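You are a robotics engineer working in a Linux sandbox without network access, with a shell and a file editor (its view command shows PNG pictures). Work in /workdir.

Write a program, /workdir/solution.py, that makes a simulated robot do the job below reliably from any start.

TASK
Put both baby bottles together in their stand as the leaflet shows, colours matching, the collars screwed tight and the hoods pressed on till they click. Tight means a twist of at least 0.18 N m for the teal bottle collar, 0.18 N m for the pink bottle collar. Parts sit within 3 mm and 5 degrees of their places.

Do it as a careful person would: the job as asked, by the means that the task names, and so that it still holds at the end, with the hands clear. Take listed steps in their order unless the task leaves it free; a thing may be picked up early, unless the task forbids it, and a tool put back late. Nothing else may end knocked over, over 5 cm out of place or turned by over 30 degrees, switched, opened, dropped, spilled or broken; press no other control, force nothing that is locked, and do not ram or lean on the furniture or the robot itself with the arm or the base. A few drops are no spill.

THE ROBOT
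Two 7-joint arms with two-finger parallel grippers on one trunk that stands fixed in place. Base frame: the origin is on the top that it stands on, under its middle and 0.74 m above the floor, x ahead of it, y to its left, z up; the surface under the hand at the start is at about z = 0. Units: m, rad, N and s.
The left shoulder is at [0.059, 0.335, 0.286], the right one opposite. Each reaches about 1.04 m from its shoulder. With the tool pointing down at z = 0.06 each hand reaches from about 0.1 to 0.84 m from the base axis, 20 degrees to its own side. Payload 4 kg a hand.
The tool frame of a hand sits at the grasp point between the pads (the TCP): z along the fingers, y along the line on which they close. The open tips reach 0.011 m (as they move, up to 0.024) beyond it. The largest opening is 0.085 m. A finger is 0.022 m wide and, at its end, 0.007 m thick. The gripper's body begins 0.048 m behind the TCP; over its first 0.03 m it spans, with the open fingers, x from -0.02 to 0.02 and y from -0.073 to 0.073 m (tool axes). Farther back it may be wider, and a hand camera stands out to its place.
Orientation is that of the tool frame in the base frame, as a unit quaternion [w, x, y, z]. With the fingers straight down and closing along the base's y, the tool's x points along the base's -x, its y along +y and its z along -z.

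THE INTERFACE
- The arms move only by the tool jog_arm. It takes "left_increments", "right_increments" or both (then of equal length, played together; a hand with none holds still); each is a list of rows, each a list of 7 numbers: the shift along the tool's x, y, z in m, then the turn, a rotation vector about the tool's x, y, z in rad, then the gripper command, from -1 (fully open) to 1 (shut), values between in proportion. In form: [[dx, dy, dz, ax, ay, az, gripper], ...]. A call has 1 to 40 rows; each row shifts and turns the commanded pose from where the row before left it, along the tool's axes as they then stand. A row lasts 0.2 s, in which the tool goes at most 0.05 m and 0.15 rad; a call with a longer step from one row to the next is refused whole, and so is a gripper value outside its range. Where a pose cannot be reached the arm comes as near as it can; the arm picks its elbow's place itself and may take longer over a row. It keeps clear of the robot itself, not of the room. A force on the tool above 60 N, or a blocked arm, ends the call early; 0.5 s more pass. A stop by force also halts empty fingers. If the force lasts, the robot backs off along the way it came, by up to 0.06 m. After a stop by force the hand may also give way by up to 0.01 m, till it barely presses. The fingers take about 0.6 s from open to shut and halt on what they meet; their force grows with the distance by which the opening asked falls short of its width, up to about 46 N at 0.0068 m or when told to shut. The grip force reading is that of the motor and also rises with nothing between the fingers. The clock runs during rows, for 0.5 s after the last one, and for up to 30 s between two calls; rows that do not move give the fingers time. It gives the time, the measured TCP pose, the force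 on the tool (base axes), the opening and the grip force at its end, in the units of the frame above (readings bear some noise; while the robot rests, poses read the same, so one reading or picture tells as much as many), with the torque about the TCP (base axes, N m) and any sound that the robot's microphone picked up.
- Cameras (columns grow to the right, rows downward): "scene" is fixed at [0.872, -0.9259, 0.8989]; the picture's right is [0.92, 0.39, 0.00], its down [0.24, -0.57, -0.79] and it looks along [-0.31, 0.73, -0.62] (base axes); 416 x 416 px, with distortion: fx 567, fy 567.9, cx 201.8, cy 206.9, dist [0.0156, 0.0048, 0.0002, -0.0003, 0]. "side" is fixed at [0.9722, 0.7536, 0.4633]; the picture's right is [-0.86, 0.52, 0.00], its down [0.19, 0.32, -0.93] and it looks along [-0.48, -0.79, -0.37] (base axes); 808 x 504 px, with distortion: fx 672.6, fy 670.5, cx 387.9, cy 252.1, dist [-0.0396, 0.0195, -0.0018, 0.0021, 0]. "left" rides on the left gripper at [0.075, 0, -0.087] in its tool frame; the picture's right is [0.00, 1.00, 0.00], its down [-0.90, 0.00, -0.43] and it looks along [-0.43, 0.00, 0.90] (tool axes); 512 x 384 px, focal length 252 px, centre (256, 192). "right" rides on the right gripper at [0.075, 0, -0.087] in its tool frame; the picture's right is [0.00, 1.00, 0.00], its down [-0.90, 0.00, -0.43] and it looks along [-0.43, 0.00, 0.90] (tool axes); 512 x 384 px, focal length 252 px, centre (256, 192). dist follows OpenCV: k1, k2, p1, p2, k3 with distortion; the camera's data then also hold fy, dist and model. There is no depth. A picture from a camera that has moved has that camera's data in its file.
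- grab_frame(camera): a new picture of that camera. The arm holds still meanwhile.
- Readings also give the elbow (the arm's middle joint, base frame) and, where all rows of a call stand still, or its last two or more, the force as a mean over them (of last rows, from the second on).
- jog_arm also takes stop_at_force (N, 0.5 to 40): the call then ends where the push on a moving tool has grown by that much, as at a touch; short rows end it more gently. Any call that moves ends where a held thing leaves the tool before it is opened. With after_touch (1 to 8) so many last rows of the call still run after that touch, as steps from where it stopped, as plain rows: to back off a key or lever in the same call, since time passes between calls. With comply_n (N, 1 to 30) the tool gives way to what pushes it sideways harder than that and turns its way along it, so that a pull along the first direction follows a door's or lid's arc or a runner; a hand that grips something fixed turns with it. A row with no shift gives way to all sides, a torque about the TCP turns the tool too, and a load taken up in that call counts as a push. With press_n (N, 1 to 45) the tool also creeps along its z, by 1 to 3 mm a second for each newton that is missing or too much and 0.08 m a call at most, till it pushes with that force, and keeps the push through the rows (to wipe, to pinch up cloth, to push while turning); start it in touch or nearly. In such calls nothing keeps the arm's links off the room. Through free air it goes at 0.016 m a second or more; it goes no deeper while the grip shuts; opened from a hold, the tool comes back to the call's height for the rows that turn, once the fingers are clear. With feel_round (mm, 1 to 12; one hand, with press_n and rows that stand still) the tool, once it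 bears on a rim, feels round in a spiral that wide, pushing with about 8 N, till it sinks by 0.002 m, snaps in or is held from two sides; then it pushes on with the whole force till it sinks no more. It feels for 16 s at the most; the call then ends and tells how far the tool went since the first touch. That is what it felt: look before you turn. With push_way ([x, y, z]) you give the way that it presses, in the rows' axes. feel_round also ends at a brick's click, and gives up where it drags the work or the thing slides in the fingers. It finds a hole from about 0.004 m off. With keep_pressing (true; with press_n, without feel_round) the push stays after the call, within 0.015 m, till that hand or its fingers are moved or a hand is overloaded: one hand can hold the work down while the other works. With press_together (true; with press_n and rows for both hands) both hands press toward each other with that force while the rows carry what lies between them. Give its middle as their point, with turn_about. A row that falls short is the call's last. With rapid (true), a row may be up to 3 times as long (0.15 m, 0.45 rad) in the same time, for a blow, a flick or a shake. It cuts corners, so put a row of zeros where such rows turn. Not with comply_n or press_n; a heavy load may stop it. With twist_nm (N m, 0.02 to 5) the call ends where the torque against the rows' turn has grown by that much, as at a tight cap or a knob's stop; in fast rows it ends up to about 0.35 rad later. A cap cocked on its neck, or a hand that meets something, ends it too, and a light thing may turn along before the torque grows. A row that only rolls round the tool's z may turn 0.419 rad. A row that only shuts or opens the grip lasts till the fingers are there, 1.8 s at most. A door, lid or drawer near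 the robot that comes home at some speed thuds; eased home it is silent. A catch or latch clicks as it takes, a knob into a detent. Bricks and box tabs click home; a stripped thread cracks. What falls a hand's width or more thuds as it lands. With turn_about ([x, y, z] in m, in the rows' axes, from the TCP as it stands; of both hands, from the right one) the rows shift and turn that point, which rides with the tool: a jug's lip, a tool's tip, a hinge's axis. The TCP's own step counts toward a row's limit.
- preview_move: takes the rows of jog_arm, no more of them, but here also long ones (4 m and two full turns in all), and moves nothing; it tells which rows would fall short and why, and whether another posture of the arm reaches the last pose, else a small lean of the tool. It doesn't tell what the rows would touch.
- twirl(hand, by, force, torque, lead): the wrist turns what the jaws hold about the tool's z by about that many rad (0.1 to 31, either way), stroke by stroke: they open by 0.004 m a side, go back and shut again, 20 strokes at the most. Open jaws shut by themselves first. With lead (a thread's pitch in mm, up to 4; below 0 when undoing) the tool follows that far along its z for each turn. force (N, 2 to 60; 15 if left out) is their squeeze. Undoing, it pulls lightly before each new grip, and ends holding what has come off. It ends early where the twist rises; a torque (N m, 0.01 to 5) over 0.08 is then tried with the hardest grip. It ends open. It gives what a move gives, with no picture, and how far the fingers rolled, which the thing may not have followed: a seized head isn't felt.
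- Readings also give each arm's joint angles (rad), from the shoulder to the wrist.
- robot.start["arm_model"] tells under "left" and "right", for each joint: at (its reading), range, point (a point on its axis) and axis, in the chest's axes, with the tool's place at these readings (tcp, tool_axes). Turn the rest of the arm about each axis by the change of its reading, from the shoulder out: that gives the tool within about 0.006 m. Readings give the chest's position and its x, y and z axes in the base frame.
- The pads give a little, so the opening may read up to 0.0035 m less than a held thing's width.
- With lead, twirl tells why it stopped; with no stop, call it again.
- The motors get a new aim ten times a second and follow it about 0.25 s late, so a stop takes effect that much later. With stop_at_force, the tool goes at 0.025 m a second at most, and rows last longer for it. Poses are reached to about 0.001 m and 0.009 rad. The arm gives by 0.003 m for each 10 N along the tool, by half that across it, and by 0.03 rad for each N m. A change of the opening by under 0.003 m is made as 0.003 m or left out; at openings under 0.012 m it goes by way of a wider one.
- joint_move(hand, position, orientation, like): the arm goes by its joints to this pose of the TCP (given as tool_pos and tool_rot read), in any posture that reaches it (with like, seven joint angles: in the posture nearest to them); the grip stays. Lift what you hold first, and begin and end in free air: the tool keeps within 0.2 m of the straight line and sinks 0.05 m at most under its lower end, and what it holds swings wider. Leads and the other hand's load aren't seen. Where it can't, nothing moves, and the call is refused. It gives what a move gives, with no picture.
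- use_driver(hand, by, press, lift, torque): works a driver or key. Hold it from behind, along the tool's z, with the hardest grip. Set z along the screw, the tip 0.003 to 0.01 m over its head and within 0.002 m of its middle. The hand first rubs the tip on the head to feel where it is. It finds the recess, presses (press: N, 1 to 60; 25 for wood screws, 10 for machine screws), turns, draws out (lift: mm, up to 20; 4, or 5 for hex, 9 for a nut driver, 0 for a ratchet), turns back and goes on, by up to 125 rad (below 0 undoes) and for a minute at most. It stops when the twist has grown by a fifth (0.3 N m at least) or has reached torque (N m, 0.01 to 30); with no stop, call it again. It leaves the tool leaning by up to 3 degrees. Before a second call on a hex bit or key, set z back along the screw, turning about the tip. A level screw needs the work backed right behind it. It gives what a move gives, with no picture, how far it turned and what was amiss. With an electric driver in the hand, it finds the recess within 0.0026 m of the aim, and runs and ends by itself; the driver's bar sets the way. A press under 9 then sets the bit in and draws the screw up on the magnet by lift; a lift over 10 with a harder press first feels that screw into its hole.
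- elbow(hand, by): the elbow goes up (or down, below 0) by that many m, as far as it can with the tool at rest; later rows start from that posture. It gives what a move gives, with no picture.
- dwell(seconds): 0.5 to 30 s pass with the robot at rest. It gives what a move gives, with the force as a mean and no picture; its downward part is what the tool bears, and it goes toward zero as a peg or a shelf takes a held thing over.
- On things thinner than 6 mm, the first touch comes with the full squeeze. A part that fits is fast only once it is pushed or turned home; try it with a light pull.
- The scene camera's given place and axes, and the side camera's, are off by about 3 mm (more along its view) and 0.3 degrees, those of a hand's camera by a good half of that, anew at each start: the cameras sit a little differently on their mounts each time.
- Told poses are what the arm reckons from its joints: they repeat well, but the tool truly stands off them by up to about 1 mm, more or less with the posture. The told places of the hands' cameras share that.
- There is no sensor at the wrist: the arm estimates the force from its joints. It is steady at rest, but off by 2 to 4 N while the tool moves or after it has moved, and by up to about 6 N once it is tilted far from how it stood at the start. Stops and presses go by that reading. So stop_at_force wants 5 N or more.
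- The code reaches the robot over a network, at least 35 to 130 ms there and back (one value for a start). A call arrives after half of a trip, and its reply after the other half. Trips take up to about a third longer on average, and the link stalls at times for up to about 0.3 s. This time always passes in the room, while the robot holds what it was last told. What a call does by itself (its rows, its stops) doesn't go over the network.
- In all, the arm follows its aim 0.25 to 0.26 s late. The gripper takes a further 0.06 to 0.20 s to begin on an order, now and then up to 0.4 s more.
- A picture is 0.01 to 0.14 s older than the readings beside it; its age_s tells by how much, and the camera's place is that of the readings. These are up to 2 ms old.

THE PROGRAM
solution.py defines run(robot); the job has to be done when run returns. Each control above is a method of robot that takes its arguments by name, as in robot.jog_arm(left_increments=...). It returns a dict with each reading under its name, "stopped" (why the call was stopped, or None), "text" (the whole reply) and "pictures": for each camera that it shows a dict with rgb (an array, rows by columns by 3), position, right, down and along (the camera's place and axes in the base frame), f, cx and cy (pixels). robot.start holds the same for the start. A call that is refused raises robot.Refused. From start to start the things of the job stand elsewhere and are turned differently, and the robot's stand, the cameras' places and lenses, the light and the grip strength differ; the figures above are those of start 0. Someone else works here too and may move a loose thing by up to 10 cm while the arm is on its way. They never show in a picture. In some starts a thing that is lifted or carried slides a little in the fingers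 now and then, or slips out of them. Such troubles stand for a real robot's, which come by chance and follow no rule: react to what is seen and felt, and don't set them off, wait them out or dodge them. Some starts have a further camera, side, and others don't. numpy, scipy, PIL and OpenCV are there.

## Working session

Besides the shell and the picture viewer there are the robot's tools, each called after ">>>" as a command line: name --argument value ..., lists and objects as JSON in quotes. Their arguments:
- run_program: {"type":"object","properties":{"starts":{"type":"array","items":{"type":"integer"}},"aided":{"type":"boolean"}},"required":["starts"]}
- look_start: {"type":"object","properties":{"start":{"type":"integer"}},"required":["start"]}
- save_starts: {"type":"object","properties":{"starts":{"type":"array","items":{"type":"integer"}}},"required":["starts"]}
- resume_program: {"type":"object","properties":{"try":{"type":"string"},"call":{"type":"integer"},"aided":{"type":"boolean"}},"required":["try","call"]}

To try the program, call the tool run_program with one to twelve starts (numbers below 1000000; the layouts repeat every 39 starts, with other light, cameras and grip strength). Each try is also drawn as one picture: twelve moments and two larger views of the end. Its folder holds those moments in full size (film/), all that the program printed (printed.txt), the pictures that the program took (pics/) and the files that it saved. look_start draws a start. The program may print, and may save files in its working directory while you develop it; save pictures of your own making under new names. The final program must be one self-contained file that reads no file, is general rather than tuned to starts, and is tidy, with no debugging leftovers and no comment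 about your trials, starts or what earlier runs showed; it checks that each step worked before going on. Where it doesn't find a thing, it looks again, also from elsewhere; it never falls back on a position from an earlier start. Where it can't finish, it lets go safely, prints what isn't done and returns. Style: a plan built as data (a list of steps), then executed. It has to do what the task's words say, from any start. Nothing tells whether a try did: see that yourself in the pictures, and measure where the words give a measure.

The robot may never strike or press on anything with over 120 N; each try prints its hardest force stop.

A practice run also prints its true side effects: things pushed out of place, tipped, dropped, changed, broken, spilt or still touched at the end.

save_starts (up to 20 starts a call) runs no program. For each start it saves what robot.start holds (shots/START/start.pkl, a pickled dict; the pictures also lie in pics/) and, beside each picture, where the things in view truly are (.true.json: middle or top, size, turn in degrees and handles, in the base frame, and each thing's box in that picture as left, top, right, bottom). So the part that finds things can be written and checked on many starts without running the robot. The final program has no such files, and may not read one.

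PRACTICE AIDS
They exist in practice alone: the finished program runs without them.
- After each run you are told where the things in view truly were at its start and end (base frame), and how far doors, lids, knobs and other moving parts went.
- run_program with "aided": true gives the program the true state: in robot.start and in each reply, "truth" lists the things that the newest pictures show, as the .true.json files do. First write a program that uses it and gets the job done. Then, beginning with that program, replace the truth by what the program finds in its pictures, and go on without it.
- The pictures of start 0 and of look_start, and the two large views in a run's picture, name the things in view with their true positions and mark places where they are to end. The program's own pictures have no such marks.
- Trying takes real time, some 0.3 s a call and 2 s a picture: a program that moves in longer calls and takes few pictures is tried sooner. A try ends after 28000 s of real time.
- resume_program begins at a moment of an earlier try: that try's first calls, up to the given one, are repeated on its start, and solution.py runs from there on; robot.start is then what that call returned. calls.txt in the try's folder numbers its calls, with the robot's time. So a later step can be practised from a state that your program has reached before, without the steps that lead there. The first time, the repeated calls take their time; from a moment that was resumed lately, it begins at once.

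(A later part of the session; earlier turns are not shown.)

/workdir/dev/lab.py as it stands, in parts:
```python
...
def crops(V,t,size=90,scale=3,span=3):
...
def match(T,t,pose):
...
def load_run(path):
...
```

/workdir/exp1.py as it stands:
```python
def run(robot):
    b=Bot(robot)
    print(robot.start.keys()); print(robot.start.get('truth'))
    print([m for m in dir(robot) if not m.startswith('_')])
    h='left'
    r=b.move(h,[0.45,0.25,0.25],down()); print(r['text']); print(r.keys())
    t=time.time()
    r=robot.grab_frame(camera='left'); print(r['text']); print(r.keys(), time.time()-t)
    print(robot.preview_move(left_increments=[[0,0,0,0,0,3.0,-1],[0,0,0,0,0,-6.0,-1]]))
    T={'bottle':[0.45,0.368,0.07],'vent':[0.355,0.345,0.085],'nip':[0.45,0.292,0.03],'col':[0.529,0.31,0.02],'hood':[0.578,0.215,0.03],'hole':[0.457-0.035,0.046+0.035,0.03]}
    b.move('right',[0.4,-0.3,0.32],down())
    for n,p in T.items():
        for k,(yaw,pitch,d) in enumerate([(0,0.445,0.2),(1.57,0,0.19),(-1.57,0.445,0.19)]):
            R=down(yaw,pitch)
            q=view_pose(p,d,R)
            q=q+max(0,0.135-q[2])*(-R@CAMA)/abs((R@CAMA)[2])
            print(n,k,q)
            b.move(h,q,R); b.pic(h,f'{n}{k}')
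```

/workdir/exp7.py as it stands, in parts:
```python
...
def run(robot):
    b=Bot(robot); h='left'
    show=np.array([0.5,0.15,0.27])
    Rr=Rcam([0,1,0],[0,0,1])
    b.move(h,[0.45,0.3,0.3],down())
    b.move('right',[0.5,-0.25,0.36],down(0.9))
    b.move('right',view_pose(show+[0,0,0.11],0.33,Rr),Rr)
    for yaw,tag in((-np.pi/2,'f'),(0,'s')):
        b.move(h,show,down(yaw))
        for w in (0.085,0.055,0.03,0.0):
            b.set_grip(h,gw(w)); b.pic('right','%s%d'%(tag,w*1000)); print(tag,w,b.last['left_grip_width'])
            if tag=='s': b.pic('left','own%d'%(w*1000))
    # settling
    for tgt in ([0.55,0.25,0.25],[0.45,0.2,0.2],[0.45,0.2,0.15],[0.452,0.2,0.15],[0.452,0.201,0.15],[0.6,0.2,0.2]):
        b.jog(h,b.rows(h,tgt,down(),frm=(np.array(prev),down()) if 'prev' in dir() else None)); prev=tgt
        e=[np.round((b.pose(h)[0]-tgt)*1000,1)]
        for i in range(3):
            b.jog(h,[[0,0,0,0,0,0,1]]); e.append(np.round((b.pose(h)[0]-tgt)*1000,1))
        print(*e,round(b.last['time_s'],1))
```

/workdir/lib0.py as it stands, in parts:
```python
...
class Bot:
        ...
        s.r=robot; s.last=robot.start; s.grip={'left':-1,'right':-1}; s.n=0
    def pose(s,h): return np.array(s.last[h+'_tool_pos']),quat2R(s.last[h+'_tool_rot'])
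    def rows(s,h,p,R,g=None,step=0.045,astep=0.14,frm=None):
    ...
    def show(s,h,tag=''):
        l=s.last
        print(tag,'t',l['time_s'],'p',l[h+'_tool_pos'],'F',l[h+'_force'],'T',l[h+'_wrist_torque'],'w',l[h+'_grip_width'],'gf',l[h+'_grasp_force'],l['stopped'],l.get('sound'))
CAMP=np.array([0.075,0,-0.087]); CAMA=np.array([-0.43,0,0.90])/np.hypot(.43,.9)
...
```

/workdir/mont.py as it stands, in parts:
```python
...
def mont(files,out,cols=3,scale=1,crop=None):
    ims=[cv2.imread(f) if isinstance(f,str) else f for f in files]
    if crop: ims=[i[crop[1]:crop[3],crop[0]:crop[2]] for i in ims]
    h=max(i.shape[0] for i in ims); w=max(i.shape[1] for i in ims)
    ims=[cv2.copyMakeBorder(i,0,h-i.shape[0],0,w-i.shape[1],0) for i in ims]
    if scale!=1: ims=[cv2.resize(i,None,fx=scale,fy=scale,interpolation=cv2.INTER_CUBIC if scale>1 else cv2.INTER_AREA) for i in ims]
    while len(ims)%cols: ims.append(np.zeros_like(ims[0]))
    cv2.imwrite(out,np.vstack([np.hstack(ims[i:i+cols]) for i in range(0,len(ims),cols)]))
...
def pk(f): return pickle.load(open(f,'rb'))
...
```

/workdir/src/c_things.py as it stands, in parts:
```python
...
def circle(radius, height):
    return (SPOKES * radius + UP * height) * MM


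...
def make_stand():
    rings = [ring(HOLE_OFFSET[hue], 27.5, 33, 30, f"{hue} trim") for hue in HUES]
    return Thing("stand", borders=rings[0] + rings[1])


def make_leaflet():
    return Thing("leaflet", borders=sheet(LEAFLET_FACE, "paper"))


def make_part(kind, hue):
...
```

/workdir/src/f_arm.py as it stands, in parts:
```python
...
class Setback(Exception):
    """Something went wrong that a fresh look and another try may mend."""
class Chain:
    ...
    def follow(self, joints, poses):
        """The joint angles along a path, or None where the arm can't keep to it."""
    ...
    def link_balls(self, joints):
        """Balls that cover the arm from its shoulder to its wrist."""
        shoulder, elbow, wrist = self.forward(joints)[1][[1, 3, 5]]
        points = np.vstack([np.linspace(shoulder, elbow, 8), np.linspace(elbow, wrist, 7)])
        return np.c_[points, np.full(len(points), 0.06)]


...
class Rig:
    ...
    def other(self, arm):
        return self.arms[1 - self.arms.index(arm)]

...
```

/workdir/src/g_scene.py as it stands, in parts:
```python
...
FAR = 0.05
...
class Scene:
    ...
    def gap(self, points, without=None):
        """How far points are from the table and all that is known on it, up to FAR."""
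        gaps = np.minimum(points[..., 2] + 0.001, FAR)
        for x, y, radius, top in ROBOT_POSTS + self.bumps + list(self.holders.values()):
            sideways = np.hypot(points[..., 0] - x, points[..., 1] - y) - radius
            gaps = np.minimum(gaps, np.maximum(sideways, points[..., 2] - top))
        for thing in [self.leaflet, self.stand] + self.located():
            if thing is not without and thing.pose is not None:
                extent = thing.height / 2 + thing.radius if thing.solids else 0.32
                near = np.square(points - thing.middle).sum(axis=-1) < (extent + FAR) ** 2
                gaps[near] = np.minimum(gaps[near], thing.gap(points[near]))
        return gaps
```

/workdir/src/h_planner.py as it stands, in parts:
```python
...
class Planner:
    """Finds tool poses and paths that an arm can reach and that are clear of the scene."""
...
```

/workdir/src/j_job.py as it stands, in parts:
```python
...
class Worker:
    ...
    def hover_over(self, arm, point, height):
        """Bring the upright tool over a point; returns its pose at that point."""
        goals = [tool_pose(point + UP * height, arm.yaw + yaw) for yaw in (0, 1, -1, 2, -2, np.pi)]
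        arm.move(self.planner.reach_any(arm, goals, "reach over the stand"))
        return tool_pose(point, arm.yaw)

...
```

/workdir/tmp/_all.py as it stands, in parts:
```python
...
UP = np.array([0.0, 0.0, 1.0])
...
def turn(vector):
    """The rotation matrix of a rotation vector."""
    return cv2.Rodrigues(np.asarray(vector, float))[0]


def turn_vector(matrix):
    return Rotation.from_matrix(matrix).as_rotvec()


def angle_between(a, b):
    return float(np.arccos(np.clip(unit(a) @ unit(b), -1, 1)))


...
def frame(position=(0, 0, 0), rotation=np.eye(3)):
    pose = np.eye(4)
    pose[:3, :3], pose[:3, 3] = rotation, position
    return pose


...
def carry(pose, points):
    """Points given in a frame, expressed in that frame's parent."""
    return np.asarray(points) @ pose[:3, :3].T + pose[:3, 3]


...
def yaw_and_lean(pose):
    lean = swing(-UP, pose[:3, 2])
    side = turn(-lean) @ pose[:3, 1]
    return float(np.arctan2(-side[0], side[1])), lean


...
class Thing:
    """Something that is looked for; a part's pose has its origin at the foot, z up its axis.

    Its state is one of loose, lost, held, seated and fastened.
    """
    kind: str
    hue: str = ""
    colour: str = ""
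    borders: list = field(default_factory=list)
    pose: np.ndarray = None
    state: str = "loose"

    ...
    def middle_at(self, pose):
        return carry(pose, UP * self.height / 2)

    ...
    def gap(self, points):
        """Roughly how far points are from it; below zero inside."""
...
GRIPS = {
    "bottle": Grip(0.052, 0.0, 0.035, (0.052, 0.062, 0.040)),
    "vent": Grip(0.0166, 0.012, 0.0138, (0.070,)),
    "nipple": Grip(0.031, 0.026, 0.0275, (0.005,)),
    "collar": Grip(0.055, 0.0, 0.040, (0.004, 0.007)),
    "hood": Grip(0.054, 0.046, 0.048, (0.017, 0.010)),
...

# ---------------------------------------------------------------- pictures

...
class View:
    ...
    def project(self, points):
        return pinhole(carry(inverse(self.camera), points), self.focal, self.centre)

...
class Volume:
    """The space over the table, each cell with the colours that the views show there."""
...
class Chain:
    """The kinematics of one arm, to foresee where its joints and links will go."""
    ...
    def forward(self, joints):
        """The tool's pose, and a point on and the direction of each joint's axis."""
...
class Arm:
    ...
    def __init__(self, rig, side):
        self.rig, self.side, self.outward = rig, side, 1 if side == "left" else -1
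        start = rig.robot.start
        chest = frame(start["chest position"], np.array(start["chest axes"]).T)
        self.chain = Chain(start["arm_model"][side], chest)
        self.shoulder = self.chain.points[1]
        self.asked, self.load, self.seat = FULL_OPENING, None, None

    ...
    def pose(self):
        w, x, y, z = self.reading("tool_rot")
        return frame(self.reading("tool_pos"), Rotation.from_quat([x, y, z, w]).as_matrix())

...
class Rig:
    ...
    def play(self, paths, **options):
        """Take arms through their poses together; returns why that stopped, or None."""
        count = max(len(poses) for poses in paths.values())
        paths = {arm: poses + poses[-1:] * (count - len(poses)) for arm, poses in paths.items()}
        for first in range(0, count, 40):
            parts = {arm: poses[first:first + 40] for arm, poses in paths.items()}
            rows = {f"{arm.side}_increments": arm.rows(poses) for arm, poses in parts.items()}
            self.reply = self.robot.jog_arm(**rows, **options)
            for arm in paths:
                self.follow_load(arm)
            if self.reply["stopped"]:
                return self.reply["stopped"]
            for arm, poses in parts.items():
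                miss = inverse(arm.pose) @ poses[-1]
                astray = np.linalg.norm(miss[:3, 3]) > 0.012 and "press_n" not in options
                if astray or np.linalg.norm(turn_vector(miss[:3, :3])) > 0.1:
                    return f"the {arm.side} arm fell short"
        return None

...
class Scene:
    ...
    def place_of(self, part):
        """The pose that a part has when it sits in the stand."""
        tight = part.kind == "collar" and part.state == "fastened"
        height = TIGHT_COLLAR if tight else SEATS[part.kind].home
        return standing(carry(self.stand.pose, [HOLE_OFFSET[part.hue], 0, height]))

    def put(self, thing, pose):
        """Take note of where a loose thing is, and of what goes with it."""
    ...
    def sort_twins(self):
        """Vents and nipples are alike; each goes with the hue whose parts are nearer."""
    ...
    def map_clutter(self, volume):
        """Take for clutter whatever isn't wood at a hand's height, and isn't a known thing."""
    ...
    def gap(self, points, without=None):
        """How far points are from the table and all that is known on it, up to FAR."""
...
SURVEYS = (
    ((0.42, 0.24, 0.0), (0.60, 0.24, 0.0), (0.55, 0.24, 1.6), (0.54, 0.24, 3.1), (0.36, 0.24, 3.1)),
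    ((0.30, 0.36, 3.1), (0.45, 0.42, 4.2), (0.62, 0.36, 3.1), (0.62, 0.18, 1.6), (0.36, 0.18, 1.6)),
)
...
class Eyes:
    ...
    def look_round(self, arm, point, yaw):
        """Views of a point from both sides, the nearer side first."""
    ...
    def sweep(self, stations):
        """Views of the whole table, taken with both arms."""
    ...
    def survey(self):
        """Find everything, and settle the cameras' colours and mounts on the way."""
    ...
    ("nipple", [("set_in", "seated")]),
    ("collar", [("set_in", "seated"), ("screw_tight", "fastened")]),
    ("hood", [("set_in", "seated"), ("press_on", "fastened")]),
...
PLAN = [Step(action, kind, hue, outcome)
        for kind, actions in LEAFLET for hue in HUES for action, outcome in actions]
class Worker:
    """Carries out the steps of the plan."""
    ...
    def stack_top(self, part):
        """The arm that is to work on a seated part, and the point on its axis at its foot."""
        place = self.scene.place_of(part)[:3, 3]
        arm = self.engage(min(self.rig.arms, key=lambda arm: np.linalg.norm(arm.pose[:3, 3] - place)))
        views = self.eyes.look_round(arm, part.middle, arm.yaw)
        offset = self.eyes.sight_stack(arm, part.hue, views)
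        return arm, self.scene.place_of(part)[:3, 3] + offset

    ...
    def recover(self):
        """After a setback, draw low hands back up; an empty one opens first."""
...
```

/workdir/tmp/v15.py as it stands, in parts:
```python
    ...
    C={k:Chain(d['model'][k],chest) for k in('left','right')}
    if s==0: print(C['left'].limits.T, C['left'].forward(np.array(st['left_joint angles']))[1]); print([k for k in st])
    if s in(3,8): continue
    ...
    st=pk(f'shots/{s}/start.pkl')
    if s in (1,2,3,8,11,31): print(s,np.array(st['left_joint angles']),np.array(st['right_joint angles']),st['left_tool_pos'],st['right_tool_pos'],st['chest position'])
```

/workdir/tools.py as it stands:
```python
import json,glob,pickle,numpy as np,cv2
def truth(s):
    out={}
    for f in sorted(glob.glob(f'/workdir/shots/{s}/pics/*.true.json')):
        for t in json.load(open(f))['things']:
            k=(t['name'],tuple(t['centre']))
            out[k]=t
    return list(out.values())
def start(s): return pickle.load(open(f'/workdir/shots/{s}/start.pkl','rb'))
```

```bash
cd /workdir && python3 - <<'E'
from dev.lab import *
d=pk('data/found.pkl')
for s in range(39):
    P=d[s]['poses']; out=[]
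    for n,p in P.items():
        if n in('stand','leaflet'): continue
        t=np.degrees(angle_between(p[:3,2],UP))
        if t>30: out.append(f'{n} tilt {t:.0f} foot {p[:3,3].round(2)} ax {p[:3,2].round(1)}')
    print(s,'stand',P['stand'][:2,3].round(2),'%.0f'%np.degrees(np.arctan2(P['stand'][1,0],P['stand'][0,0])),'; '.join(out))
E
cat > dev/fake.py <<'E'
"""kinematic fake robot: planner check over all layouts"""
from dev.lab import *
import _all as A, tools, pickle, os, traceback
FOUND=pk('/workdir/data/found.pkl')
class Fake:
    Refused=RuntimeError
    def __init__(s,n):
        s.start=tools.start(n); s.r={k:v for k,v in s.start.items() if k not in('pictures','arm_model')}; s.t=0; s.w=None
        chest=frame(s.start['chest position'],np.array(s.start['chest axes']).T)
        s.ch={k:Chain(s.start['arm_model'][k],chest) for k in('left','right')}
        s.q={k:np.array(s.start[k+'_joint angles']) for k in s.ch}; s.sync(); s.start={**s.start,**s.r}
    def sync(s):
        for k in s.ch:
            T=s.ch[k].forward(s.q[k])[0]; x,y,z,w=Rotation.from_matrix(T[:3,:3]).as_quat()
            s.r[k+'_tool_pos']=T[:3,3]; s.r[k+'_tool_rot']=[w,x,y,z]; s.r[k+'_joint angles']=s.q[k]
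        s.r['stopped']=None; s.r['text']='snap'; s.r['time_s']=s.t
        return dict(s.r)
    def jog_arm(s,**k):
        for side in s.ch:
            rows=k.get(side+'_increments')
            if not rows: continue
            T=s.ch[side].forward(s.q[side])[0]
            for r in rows:
                assert np.linalg.norm(r[:3])<=.0501 and (np.linalg.norm(r[3:6])<=.1501 or (np.linalg.norm(r[3:5])<1e-3 and abs(r[5])<.419)),r
                T=T@frame(r[:3],turn(r[3:6])); q=s.q[side]
                for _ in range(20):
                    tool,points,axes=s.ch[side].forward(q)
                    e=np.r_[T[:3,3]-tool[:3,3],turn_vector(T[:3,:3]@tool[:3,:3].T)]
                    if np.abs(e).max()<1e-4: break
                    J=np.vstack([np.cross(axes,tool[:3,3]-points).T,axes.T])
                    q=np.clip(q+J.T@np.linalg.solve(J@J.T+1e-4*np.eye(6),e),*s.ch[side].limits.T)
                s.q[side]=q
            w=(1-rows[-1][6])/2*.085; gf=0
            for p in s.w.scene.parts.values():
                if p.pose is not None and p.gap(carry(T,np.array([[0,0,z] for z in(0,.01,.02)]))).min()<0 and w<GRIPS[p.kind].width and w>=0:
                    w,gf=GRIPS[p.kind].width,10
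            s.r[side+'_grip_width']=w; s.r[side+'_grasp_force']=gf
        s.t+=.2*len(rows or k['left_increments'])+.5
        return s.sync()
    def elbow(s,hand,by):
        ch=s.ch[hand]; q=s.q[hand]; T=ch.forward(q)[0]
        for _ in range(60):
            tool,points,axes=ch.forward(q); J=np.vstack([np.cross(axes,tool[:3,3]-points).T,axes.T])
            e=np.r_[T[:3,3]-tool[:3,3],turn_vector(T[:3,:3]@tool[:3,:3].T)]
            g=np.r_[np.cross(axes[:3],points[3]-points[:3])[:,2],np.zeros(4)]; P=np.linalg.pinv(J)
            q=q+P@e+(np.eye(7)-P@J)@g*.5
        s.q[hand]=q; return s.sync()
def clutter(n,scene):
    f=f'/workdir/data/clutter_{n}.pkl'
    if os.path.exists(f): scene.clutter=pk(f); return
    V,_=survey(n); scene.map_clutter(Volume(V)); pickle.dump(scene.clutter,open(f,'wb'))
def setup(n,verbose=False):
    r=Fake(n); w=Worker(r); r.w=w; sc=w.scene; e=w.eyes
    e.look=lambda arm:None
    e.confirm=lambda t,v:None
    e.sight_stack=lambda a,h,v:np.zeros(3)
    def check(arm,part):
        place=sc.place_of(part); e.look_round(arm,part.middle_at(place),arm.yaw); part.pose,part.state=place,'seated'; return True
    e.check_seat=check
    e.sweep(SURVEYS[0])
    for t in [sc.leaflet,sc.stand,*sc.parts.values()]:
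        if t.name in FOUND[n]['poses']: sc.put(t,FOUND[n]['poses'][t.name])
    sc.sort_twins(); clutter(n,sc)
    return r,w
def trial(n,verbose=False):
    t0=time.time(); r,w=setup(n); notes=[]; stuck=set()
    g=w.planner.grasp
    def grasp(p,a,*x,**k):
        m=g(p,a,*x,**k); y,l=yaw_and_lean(m.pose); sl=np.degrees(angle_between(-m.pose[:3,2],p.pose[:3,2]))
        if len(a)==1 and (sl>20 or verbose): notes.append(f'{p.name[0]}{p.kind}:{m.arm.side[0]} sl{sl:.0f} ln{np.degrees(np.linalg.norm(l)):.0f}')
        return m
    w.planner.grasp=grasp
    for step in PLAN:
        part=w.scene.parts[step.kind,step.hue]
        if step.hue in stuck: continue
        if part.pose is None: part.pose,part.state=w.scene.place_of(part),'seated'; continue
        try:
            if step.action=='screw_tight':
                arm,foot=w.stack_top(part); w.hover_over(arm,foot+UP*.037,.06); part.state='fastened'
            else: getattr(w,step.action)(part)
        except Setback as x:
            notes.append(f'**{step}: {x}'); stuck.add(step.hue)
            for a in w.rig.arms: a.load=None
            w.recover()
    print(n,'t%.0f cpu%.0f'%(r.t,time.time()-t0),'; '.join(notes),flush=True)
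if __name__=='__main__':
    for n in (map(int,sys.argv[1:]) if sys.argv[1:] else range(39)):
        try: trial(n)
        except Exception: print(n,traceback.format_exc()[-700:])
E
time python3 -m dev.fake 0 9
```

```text
0 stand [0.46 0.05] 135 
1 stand [ 0.48 -0.07] -23 
2 stand [ 0.48 -0.07] 1 
3 stand [0.43 0.1 ] 175 
4 stand [ 0.46 -0.13] 80 pink bottle tilt 61 foot [0.38 0.07 0.02] ax [-0.9 -0.   0.5]
5 stand [ 0.51 -0.03] 103 
6 stand [ 0.51 -0.02] -73 
7 stand [ 0.5  -0.18] -13 
8 stand [ 0.52 -0.11] -149 
9 stand [0.52 0.01] 168 pink bottle tilt 90 foot [0.37 0.11 0.03] ax [-0.4 -0.9  0. ]
10 stand [ 0.52 -0.04] 113 pink bottle tilt 89 foot [0.53 0.29 0.03] ax [0. 1. 0.]
11 stand [ 0.52 -0.  ] -153 
12 stand [ 0.49 -0.03] -147 
13 stand [ 0.48 -0.1 ] 139 
14 stand [ 0.46 -0.03] -2 pink bottle tilt 89 foot [0.55 0.35 0.03] ax [0. 1. 0.]
15 stand [ 0.47 -0.02] -89 
16 stand [ 0.57 -0.12] 23 teal bottle tilt 88 foot [ 0.35 -0.36  0.03] ax [-0.9  0.4  0. ]
17 stand [0.51 0.03] -22 pink bottle tilt 89 foot [0.43 0.16 0.03] ax [-0.4 -0.9  0. ]
18 stand [ 0.49 -0.12] 56 
19 stand [ 0.44 -0.05] 120 pink bottle tilt 89 foot [0.38 0.21 0.03] ax [-1. -0.  0.]
20 stand [ 0.49 -0.04] -36 
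21 stand [ 0.55 -0.03] 153 teal bottle tilt 89 foot [ 0.36 -0.2   0.02] ax [-1.  -0.2  0. ]
22 stand [ 0.5  -0.01] 159 pink bottle tilt 90 foot [0.36 0.14 0.03] ax [-0.1 -1.   0. ]
23 stand [ 0.55 -0.  ] 177 pink bottle tilt 90 foot [0.41 0.1  0.03] ax [ 0.2 -1.   0. ]
24 stand [ 0.51 -0.05] 172 
25 stand [ 0.53 -0.06] -1 
26 stand [ 0.51 -0.03] 126 
27 stand [0.43 0.07] -112 
28 stand [0.41 0.01] 109 teal bottle tilt 51 foot [ 0.33 -0.16  0.02] ax [-0.8 -0.1  0.6]
29 stand [ 0.49 -0.11] 156 teal bottle tilt 89 foot [ 0.37 -0.21  0.03] ax [-1.  0.  0.]
30 stand [0.56 0.05] 2 
31 stand [0.49 0.06] -103 
32 stand [ 0.44 -0.01] -159 pink bottle tilt 89 foot [0.48 0.17 0.03] ax [-0.7 -0.7  0. ]
33 stand [ 0.47 -0.01] -6 
34 stand [ 0.51 -0.02] -157 pink bottle tilt 86 foot [0.39 0.18 0.02] ax [-1.   0.   0.1]
35 stand [ 0.51 -0.06] 9 
36 stand [ 0.54 -0.04] 114 
37 stand [ 0.53 -0.11] -83 
38 stand [ 0.5 -0.1] -51 
0 t49 cpu2 **set in the pink bottle: the pink bottle slipped out of the fingers; **set in the teal bottle: the teal bottle slipped out of the fingers
9 t51 cpu5 pbottle:l sl66 ln27; **set in the pink bottle: the pink bottle slipped out of the fingers; **set in the teal bottle: the teal bottle slipped out of the fingers
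real	0m7.728s
user	0m7.670s
sys	0m0.352s
```

```bash
cd /workdir && python3 - <<'E'
from dev.ed import *
sub('dev/fake.py',"            s.r[side+'_grip_width']=w;","            if s.r[side+'_grasp_force']>5 and w<s.r[side+'_grip_width']: w,gf=s.r[side+'_grip_width'],10\n            s.r[side+'_grip_width']=w;")
E
(python3 -m dev.fake $(seq 0 2 38) > tmp/fa.txt &) ; python3 -m dev.fake $(seq 1 2 38) > tmp/fb.txt; sleep 20; cat tmp/fa.txt tmp/fb.txt | sort -n
```

```text
0 t299 cpu15 pcollar:l sl36 ln36; **set in the pink collar: there is no way to set the pink collar in
1 t373 cpu17 tnipple:r sl24 ln9; pcollar:l sl24 ln42; thood:r sl24 ln24
2 t364 cpu14 
3 t376 cpu15 phood:l sl24 ln24
4 t345 cpu18 pbottle:l sl56 ln5; tcollar:r sl36 ln36; **set in the pink hood: there is no way to set the pink hood in
5 t365 cpu13 tcollar:r sl24 ln40
6 t368 cpu19 
7 t331 cpu23 **screw tight the pink collar: the left arm has no way to reach over the stand; **set in the teal hood: there is no way to set the teal hood in
8 t389 cpu19 
9 t368 cpu17 pbottle:l sl66 ln27
10 t369 cpu22 pbottle:l sl46 ln44
11 t308 cpu19 tnipple:l sl24 ln6; phood:l sl24 ln11; **set in the pink hood: there is no way to set the pink hood in; **set in the teal hood: the left arm has no way to stand back
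12 t300 cpu17 pcollar:l sl36 ln36; **set in the pink collar: there is no way to set the pink collar in
13 t404 cpu31 thood:r sl36 ln17
14 t382 cpu15 pbottle:l sl56 ln34; pcollar:l sl24 ln39
15 t367 cpu15 tcollar:r sl36 ln18
16 t145 cpu10 **set in the teal bottle: there is no way to take the teal bottle; **set in the pink collar: there is no way to set the pink collar in
17 t181 cpu13 **set in the pink bottle: there is no way to take the pink bottle
18 t362 cpu13 
19 t119 cpu7 **set in the pink bottle: there is no way to take the pink bottle; **set in the teal collar: there is no way to set the teal collar in
20 t373 cpu19 pcollar:l sl36 ln36
21 t178 cpu10 **set in the teal bottle: there is no way to take the teal bottle
22 t181 cpu11 **set in the pink bottle: there is no way to take the pink bottle
23 t178 cpu8 **set in the pink bottle: there is no way to take the pink bottle
24 t193 cpu8 **set in the teal bottle: there is no way to set the teal bottle in
25 t372 cpu17 pcollar:l sl36 ln36
26 t297 cpu15 pcollar:l sl36 ln36; **set in the pink collar: there is no way to set the pink collar in
27 t307 cpu14 **set in the pink collar: there is no way to set the pink collar in; tcollar:r sl36 ln36
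28 t368 cpu18 tbottle:r sl56 ln6; pcollar:l sl36 ln36
29 t181 cpu7 **set in the teal bottle: there is no way to take the teal bottle
30 t370 cpu16 tcollar:r sl36 ln36
31 t311 cpu15 **set in the pink hood: there is no way to set the pink hood in; **set in the teal hood: the left arm has no way to stand back
32 t270 cpu17 pbottle:r sl46 ln43; tcollar:r sl24 ln14; **set in the teal collar: there is no way to set the teal collar in; **set in the pink hood: the right arm has no way to stand back
33 t339 cpu20 thood:r sl24 ln24; **set in the teal hood: there is no way to set the teal hood in
34 t181 cpu14 **set in the pink bottle: there is no way to take the pink bottle; tnipple:r sl24 ln20
35 t363 cpu18 thood:r sl24 ln18
36 t362 cpu19 
37 t324 cpu16 tnipple:r sl24 ln6; **screw tight the pink collar: the left arm has no way to reach over the stand
38 t368 cpu13 
```

```bash
cd /workdir && cat mont.py; python3 - <<'E'
from dev.lab import *
ims=[]
for s in (9,16,17,19,21,22,23,29,34):
    V,T=survey(s); P=pk('data/found.pkl')[s]['poses']
    b=[p for n,p in P.items() if 'bottle' in n and p[2,2]<.5][0]; c=carry(b,UP*.05)
    v=min(V,key=lambda v:np.linalg.norm(v.project(c)-[256,150])+ (1e3 if v.camera[0,3]<c[0]+.05 else 0))
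    im=np.ascontiguousarray(v.rgb[:,:,::-1]).copy(); cv2.putText(im,str(s),(5,25),0,.8,(0,0,255),2); ims.append(im)
cv2.imwrite('tmp/m.png',np.vstack([np.hstack(ims[i:i+3]) for i in (0,3,6)]))
E
```

```text
import sys,cv2,numpy as np
def mont(files,out,cols=3,scale=1,crop=None):
    ims=[cv2.imread(f) if isinstance(f,str) else f for f in files]
    if crop: ims=[i[crop[1]:crop[3],crop[0]:crop[2]] for i in ims]
    h=max(i.shape[0] for i in ims); w=max(i.shape[1] for i in ims)
    ims=[cv2.copyMakeBorder(i,0,h-i.shape[0],0,w-i.shape[1],0) for i in ims]
    if scale!=1: ims=[cv2.resize(i,None,fx=scale,fy=scale,interpolation=cv2.INTER_CUBIC if scale>1 else cv2.INTER_AREA) for i in ims]
    while len(ims)%cols: ims.append(np.zeros_like(ims[0]))
    cv2.imwrite(out,np.vstack([np.hstack(ims[i:i+cols]) for i in range(0,len(ims),cols)]))
import pickle
def pk(f): return pickle.load(open(f,'rb'))
def bgr(f): return np.ascontiguousarray(pk(f)['pic']['rgb'][:,:,::-1])
def proj(p,X):
    d=np.asarray(X)-p['position']; z=d@p['along']
    return np.stack([p['cx']+p['f']*(d@p['right'])/z,p['cy']+p.get('fy',p['f'])*(d@p['down'])/z],-1)
def rect(p,o,u,v,ur,vr,s=10000,grid=0.005):
    a=np.arange(ur[0],ur[1],1/s);b=np.arange(vr[1],vr[0],-1/s)
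    X=np.array(o)+a[None,:,None]*np.array(u)+b[:,None,None]*np.array(v)
    m=proj(p,X).astype(np.float32)
    im=cv2.remap(np.ascontiguousarray(p['rgb'][:,:,::-1]),m[...,0],m[...,1],cv2.INTER_CUBIC)
    ov=im.copy()
    for g in np.arange(np.ceil(ur[0]/grid),ur[1]/grid):
        x=int(round((g*grid-ur[0])*s)); cv2.line(ov,(x,0),(x,im.shape[0]),(0,255,255),1)
    for g in np.arange(np.ceil(vr[0]/grid),vr[1]/grid):
        y=int(round((vr[1]-g*grid)*s)); cv2.line(ov,(0,y),(im.shape[1],y),(0,255,255),1)
    im=cv2.addWeighted(im,.7,ov,.3,0)
    for g in np.arange(np.ceil(ur[0]/grid),ur[1]/grid):
        if g%2==0: cv2.putText(im,'%d'%round(g*grid*1000),(int((g*grid-ur[0])*s)-8,12),0,.4,(0,0,255),1)
    for g in np.arange(np.ceil(vr[0]/grid),vr[1]/grid):
        cv2.putText(im,'%d'%round(g*grid*1000),(0,int((vr[1]-g*grid)*s)+4),0,.4,(0,0,255),1)
    return im
```

View /workdir/tmp/m.png

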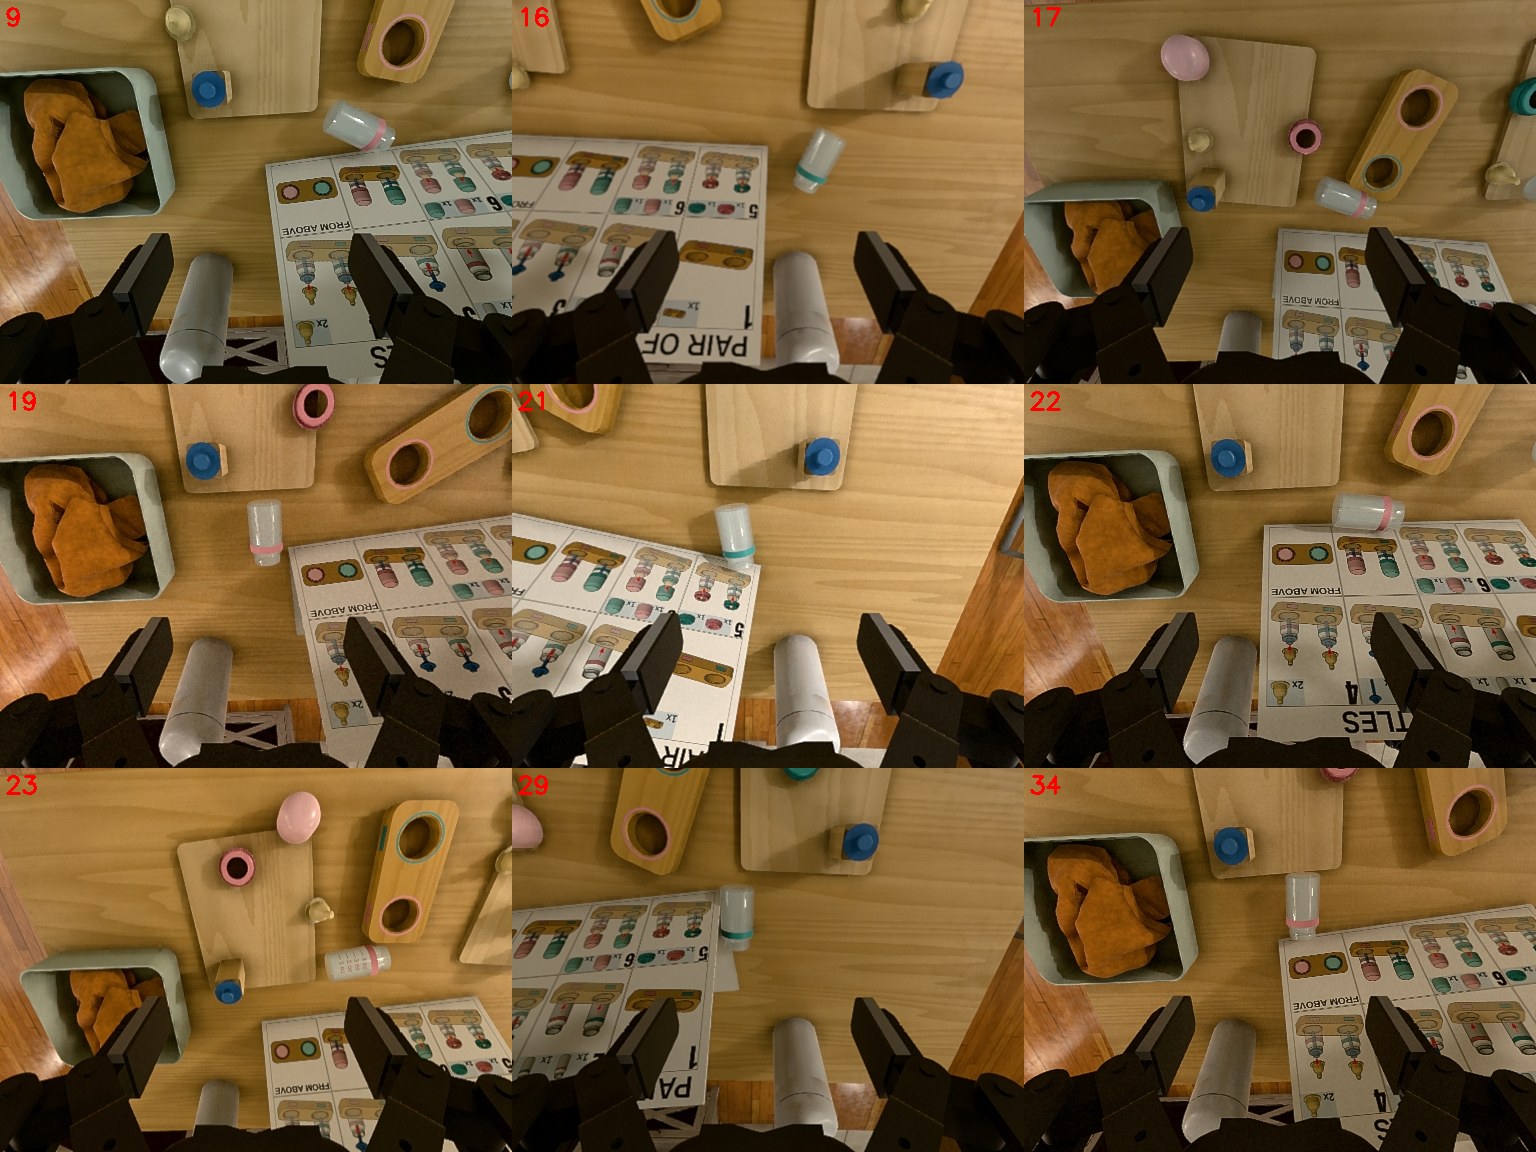

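```bash
cd /workdir && python3 - <<'E'
from dev.lab import *
R,view=load_run('017_start11')
ims=[]
for r in R:
    if 120<=r['call']<=129:
        v=view(r); t=make_part('nipple','pink'); t.pose=r['things']['pink nipple'][0]
        c=crops([v],t,size=130,scale=3,span=3)
        if c: ims.append(c[0]); t2=make_part('nipple','pink'); 
        x,y=np.int32(v.project(t.middle)); print(r['call'],[round(float(v.maps[k][y+5,x]),3) for k in('tint','cool','light')], [round(float(v.maps[k][y+5,x+70]),3) for k in('tint','cool','light')])
mont(ims,'tmp/m.png',4)
E
```

```text
122 [-0.018, -0.079, 1.172] [-0.021, -0.285, 0.472]
124 [-0.023, -0.089, 1.067] [-0.029, -0.262, 0.497]
126 [-0.031, -0.13, 0.93] [-0.03, -0.294, 0.491]
129 [-0.039, -0.138, 0.802] [-0.045, -0.335, 0.158]
```

View /workdir/tmp/m.png

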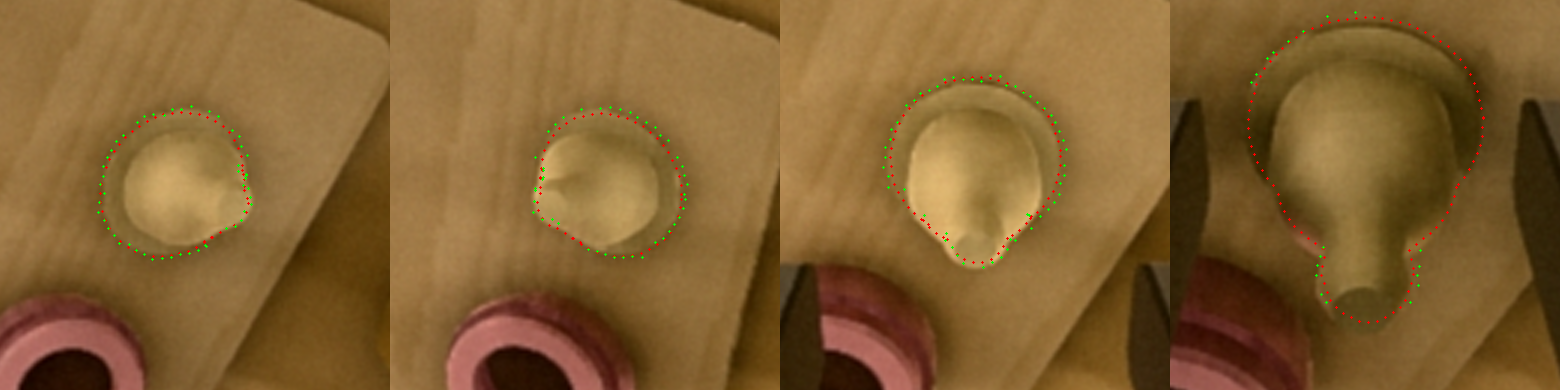

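```bash
cd /workdir && python3 - <<'E'
from dev.ed import *
sub('src/g_scene.py','''        """How far points are from the table and all that is known on it, up to FAR."""
        gaps = np.minimum(points[..., 2] + 0.001, FAR)
''','''        """How far points are from all that is known to be on the table, up to FAR."""
        gaps = np.where(points[..., 2] > 0.001, FAR, -FAR)
''')
E
cat > tmp/k1.py <<'E'
from dev.fake import *
import dev.fake as F
def dbg(self, arm, joints, path):
    trail = arm.chain.follow(joints, path)
    if trail is None:
        n=max(i for i in range(len(path)) if i==0 or arm.chain.follow(joints,path[:i]) is not None)
        t=arm.chain.follow(joints,path[:n]); WHY.append(f'ik {n}/{len(path)} {(t[-1] if t else joints).round(1)}'); return False
    links = np.vstack([arm.chain.link_balls(joints)[3:] for joints in trail[::2] + trail[-1:]])
    g=self.gap(arm, links[:, :3]); ok=g.min() > FAR - 1e-6
    WHY.append('ok(room?)' if ok else f'links {links[g.argmin(),:3].round(2)} other {self.rig.other(arm).pose[:3,3].round(2)}')
    return ok
WHY=[]
Planner.can_follow=dbg
i0=Setback.__init__
def ini(s,m): i0(s,m); print('  ',m,len(WHY)); [print('     ',w) for w in WHY[:9:1]]
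Setback.__init__=ini
for name in('grasp','placement','reach_any'):
    def mk(f):
        def g(*a,**k): WHY.clear(); return f(*a,**k)
        return g
    setattr(Planner,name,mk(getattr(Planner,name)))
for n in map(int,sys.argv[1:]): trial(n)
E
python3 -c "
import tools,numpy as np
print(np.array(tools.start(0)['arm_model']['left']['range']).T, np.array(tools.start(0)['arm_model']['left']['point']))"
python3 -m tmp.k1 24 7 37 27 4 33 11
```

```text
[[-3.05433 -2.19911 -3.05433  0.03491 -3.05433 -2.04204 -3.05433]
 [ 3.05433  2.19911  3.05433  2.53073  3.05433  2.04204  3.05433]] [[ 0.06    0.33   -0.1283]
 [ 0.0591  0.3353  0.    ]
 [ 0.1025  0.3487  0.2056]
 [ 0.1442  0.3501  0.4119]
 [ 0.3184  0.2554  0.3473]
 [ 0.4082  0.2101  0.3141]
 [ 0.4086  0.2099  0.1467]]
   there is no way to set the teal bottle in 216
      ik 3/13 [ 2.9 -0.6  2.6  1.6  0.3  1.1 -0.3]
      ik 5/47 [ 2.9 -0.5  2.8  1.6  0.2  1.1 -0.8]
      ik 30/56 [ 2.8 -1.   1.7  1.5  1.   1.5  2.9]
      ik 4/15 [ 2.9 -0.5  2.6  1.4  0.3  1.3 -0.3]
      ik 7/49 [ 2.9 -0.5  2.8  1.5  0.2  1.2 -0.9]
      ik 30/58 [ 2.8 -0.9  1.7  1.4  0.9  1.6  2.8]
      ik 6/20 [ 2.9 -0.5  2.5  1.2  0.3  1.6 -0.2]
      ik 9/54 [ 2.9 -0.4  2.7  1.2  0.2  1.6 -0.9]
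      ik 31/63 [ 2.8 -0.8  1.8  1.1  0.8  1.8  2.9]
24 t193 cpu54 **set in the teal bottle: there is no way to set the teal bottle in
   the left arm has no way to reach over the stand 0
   there is no way to set the teal hood in 216
      ok(room?)
      ik 21/47 [ 0.1  0.6  0.2  1.4 -0.1  1.2 -2.9]
      ik 29/57 [-0.5  1.  -1.3  1.4  0.9  1.5  2.9]
      ik 1/15 [-0.2  1.1 -0.4  0.5  0.4  1.8 -0.2]
      ik 1/48 [-0.2  1.1 -0.4  0.5  0.4  1.8 -0.2]
      ik 1/58 [-0.2  1.1 -0.4  0.5  0.4  1.8 -0.2]
      ik 1/19 [-0.2  1.1 -0.4  0.4  0.4  1.9 -0.1]
      ik 1/52 [-0.2  1.1 -0.4  0.4  0.4  1.9 -0.1]
      ik 1/62 [-0.2  1.1 -0.4  0.4  0.4  1.9 -0.1]
7 t331 cpu96 **screw tight the pink collar: the left arm has no way to reach over the stand; **set in the teal hood: there is no way to set the teal hood in
   the left arm has no way to reach over the stand 0
37 t324 cpu20 tnipple:r sl24 ln6; **screw tight the pink collar: the left arm has no way to reach over the stand
   there is no way to set the pink collar in 216
      ok(room?)
      ik 20/46 [ 0.5  0.7  0.3  1.3 -0.2  1.3 -2.8]
      ik 30/59 [-0.2  1.  -1.2  1.4  0.8  1.5  2.9]
      ik 1/16 [-0.   1.1 -0.3  0.5  0.2  1.8 -0.2]
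      ik 1/47 [-0.   1.1 -0.3  0.5  0.2  1.8 -0.2]
      ik 1/60 [-0.   1.1 -0.3  0.5  0.2  1.8 -0.2]
      ik 1/20 [-0.   1.1 -0.3  0.5  0.2  1.9 -0.2]
      ik 1/51 [-0.   1.1 -0.3  0.5  0.2  1.9 -0.2]
      ik 1/64 [-0.   1.1 -0.3  0.5  0.2  1.9 -0.2]
27 t307 cpu37 **set in the pink collar: there is no way to set the pink collar in; tcollar:r sl36 ln36
   there is no way to set the pink hood in 216
      ok(room?)
      ik 19/44 [ 0.7  0.9  0.9  1.  -0.7  1.6 -2.9]
      ik 31/63 [ 0.2  0.9 -0.4  1.   0.2  1.5  2.9]
      ik 1/19 [ 0.1  1.   0.4  0.6 -0.5  1.8 -0.5]
      ik 1/45 [ 0.1  1.   0.4  0.6 -0.5  1.8 -0.5]
      ik 1/64 [ 0.1  1.   0.4  0.6 -0.5  1.8 -0.5]
      ik 1/23 [ 0.1  1.   0.4  0.6 -0.6  1.8 -0.5]
      ik 1/49 [ 0.1  1.   0.4  0.6 -0.6  1.8 -0.5]
      ik 1/68 [ 0.1  1.   0.4  0.6 -0.6  1.8 -0.5]
4 t345 cpu72 pbottle:l sl56 ln5; tcollar:r sl36 ln36; **set in the pink hood: there is no way to set the pink hood in
   there is no way to set the teal hood in 216
      ok(room?)
      ik 18/42 [ 0.7  0.9  1.   1.3 -0.7  1.6 -2.8]
      ik 33/65 [-0.   0.8 -0.6  1.3  0.3  1.5  2.9]
      ik 1/22 [-0.1  1.   0.4  0.7 -0.5  1.8 -0.5]
      ik 1/43 [-0.1  1.   0.4  0.7 -0.5  1.8 -0.5]
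      ik 1/66 [-0.1  1.   0.4  0.7 -0.5  1.8 -0.5]
      ik 1/26 [-0.1  1.   0.4  0.7 -0.5  1.8 -0.5]
      ik 1/47 [-0.1  1.   0.4  0.7 -0.5  1.8 -0.5]
      ik 1/70 [-0.1  1.   0.4  0.7 -0.5  1.8 -0.5]
33 t339 cpu41 thood:r sl24 ln24; **set in the teal hood: there is no way to set the teal hood in
   there is no way to set the pink hood in 216
      ok(room?)
      ik 22/48 [ 0.5  0.7  0.2  1.4 -0.3  0.8 -2.8]
      ik 28/57 [-0.1  0.9 -1.   1.4  0.8  1.   2.9]
      ik 0/17 [ 0.1  1.3 -0.3  0.1  0.2  1.5  0. ]
      ik 0/49 [ 0.1  1.3 -0.3  0.1  0.2  1.5  0. ]
      ik 0/58 [ 0.1  1.3 -0.3  0.1  0.2  1.5  0. ]
      ik 0/21 [ 0.1  1.3 -0.3  0.1  0.2  1.5  0. ]
      ik 0/53 [ 0.1  1.3 -0.3  0.1  0.2  1.5  0. ]
      ik 0/62 [ 0.1  1.3 -0.3  0.1  0.2  1.5  0. ]
   the left arm has no way to stand back 54
      ik 0/13 [ 0.2  1.4 -0.1  0.  -0.   2.   0. ]
      ik 0/46 [ 0.2  1.4 -0.1  0.  -0.   2.   0. ]
      ik 0/54 [ 0.2  1.4 -0.1  0.  -0.   2.   0. ]
      ik 0/13 [ 0.2  1.4 -0.1  0.  -0.   2.   0. ]
      ik 0/47 [ 0.2  1.4 -0.1  0.  -0.   2.   0. ]
      ik 0/55 [ 0.2  1.4 -0.1  0.  -0.   2.   0. ]
      ik 0/15 [ 0.2  1.4 -0.1  0.  -0.   2.   0. ]
      ik 0/49 [ 0.2  1.4 -0.1  0.  -0.   2.   0. ]
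      ik 0/57 [ 0.2  1.4 -0.1  0.  -0.   2.   0. ]
11 t308 cpu47 tnipple:l sl24 ln6; phood:l sl24 ln11; **set in the pink hood: there is no way to set the pink hood in; **set in the teal hood: the left arm has no way to stand back
```

```bash
cd /workdir && python3 - <<'E'
from dev.lab import *
d=pk('data/found.pkl')
for s in (4,28,9,10,14,16,17,19,21,22,23,29,32,34):
    P=d[s]['poses']; n,p=[(n,p) for n,p in P.items() if 'bottle' in n and p[2,2]<.7][0]
    b=make_part('bottle','pink'); L=make_leaflet(); L.pose=P['leaflet']; S=make_stand(); S.pose=P['stand']
    V,T=survey(s); e,x=match(T,L,L.pose)
    r=lambda z:np.interp(z,[0,5,79,88,98],[22.5,26,26,21,21])
    print(s,'leaflet err',e.round(1),'gap L',[round(L.gap(carry(p,circle(r(z),z))).min()*1000) for z in(5,30,55,79,98)],'gap S',[round(S.gap(carry(p,circle(r(z),z))).min()*1000) for z in(5,30,55,79,98)], x['size'] if s==4 else '')
E
```

```text
4 leaflet err [-0.4 -1.7 -0.4] gap L [44, 31, 18, 5, 0] gap S [83, 100, 119, 139, 158] [0.42, 0.193, 0.265]
28 leaflet err [0.7 0.4 0.3] gap L [28, 19, 11, 2, 0] gap S [76, 96, 118, 140, 159] 
9 leaflet err [-0.6 -0.2 -0.3] gap L [45, 34, 23, 12, 8] gap S [39, 43, 49, 54, 64] 
10 leaflet err [ 0.2 -0.9  0.3] gap L [276, 297, 319, 340, 359] gap S [233, 258, 283, 307, 326] 
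14 leaflet err [ 1.   0.7 -0.4] gap L [219, 235, 252, 270, 287] gap S [339, 364, 389, 413, 432] 
16 leaflet err [-0.6 -0.6 -0.2] gap L [82, 67, 55, 47, 44] gap S [196, 207, 221, 236, 252] 
17 leaflet err [ 1.  -0.3  0.1] gap L [69, 63, 57, 51, 52] gap S [33, 8, -6, -5, 0] 
19 leaflet err [ 0.4 -1.  -0. ] gap L [70, 50, 31, 16, 17] gap S [135, 146, 158, 170, 183] 
21 leaflet err [ 0.4 -1.7  0.4] gap L [71, 51, 30, 11, -1] gap S [178, 195, 214, 233, 252] 
22 leaflet err [-0.6  0.2 -0.2] gap L [6, 4, 2, 0, 3] gap S [75, 59, 51, 45, 46] 
23 leaflet err [-0.2  2.  -0. ] gap L [84, 86, 87, 88, 94] gap S [62, 37, 15, 7, 8] 
29 leaflet err [ 1.3  0.6 -0.1] gap L [9, -2, -6, -9, -7] gap S [72, 82, 95, 112, 130] 
32 leaflet err [-0.3 -0.7 -0. ] gap L [108, 108, 107, 107, 111] gap S [87, 77, 66, 56, 53] 
34 leaflet err [ 0.7 -0.2  0.1] gap L [81, 61, 40, 20, 7] gap S [167, 177, 187, 197, 211] 
```

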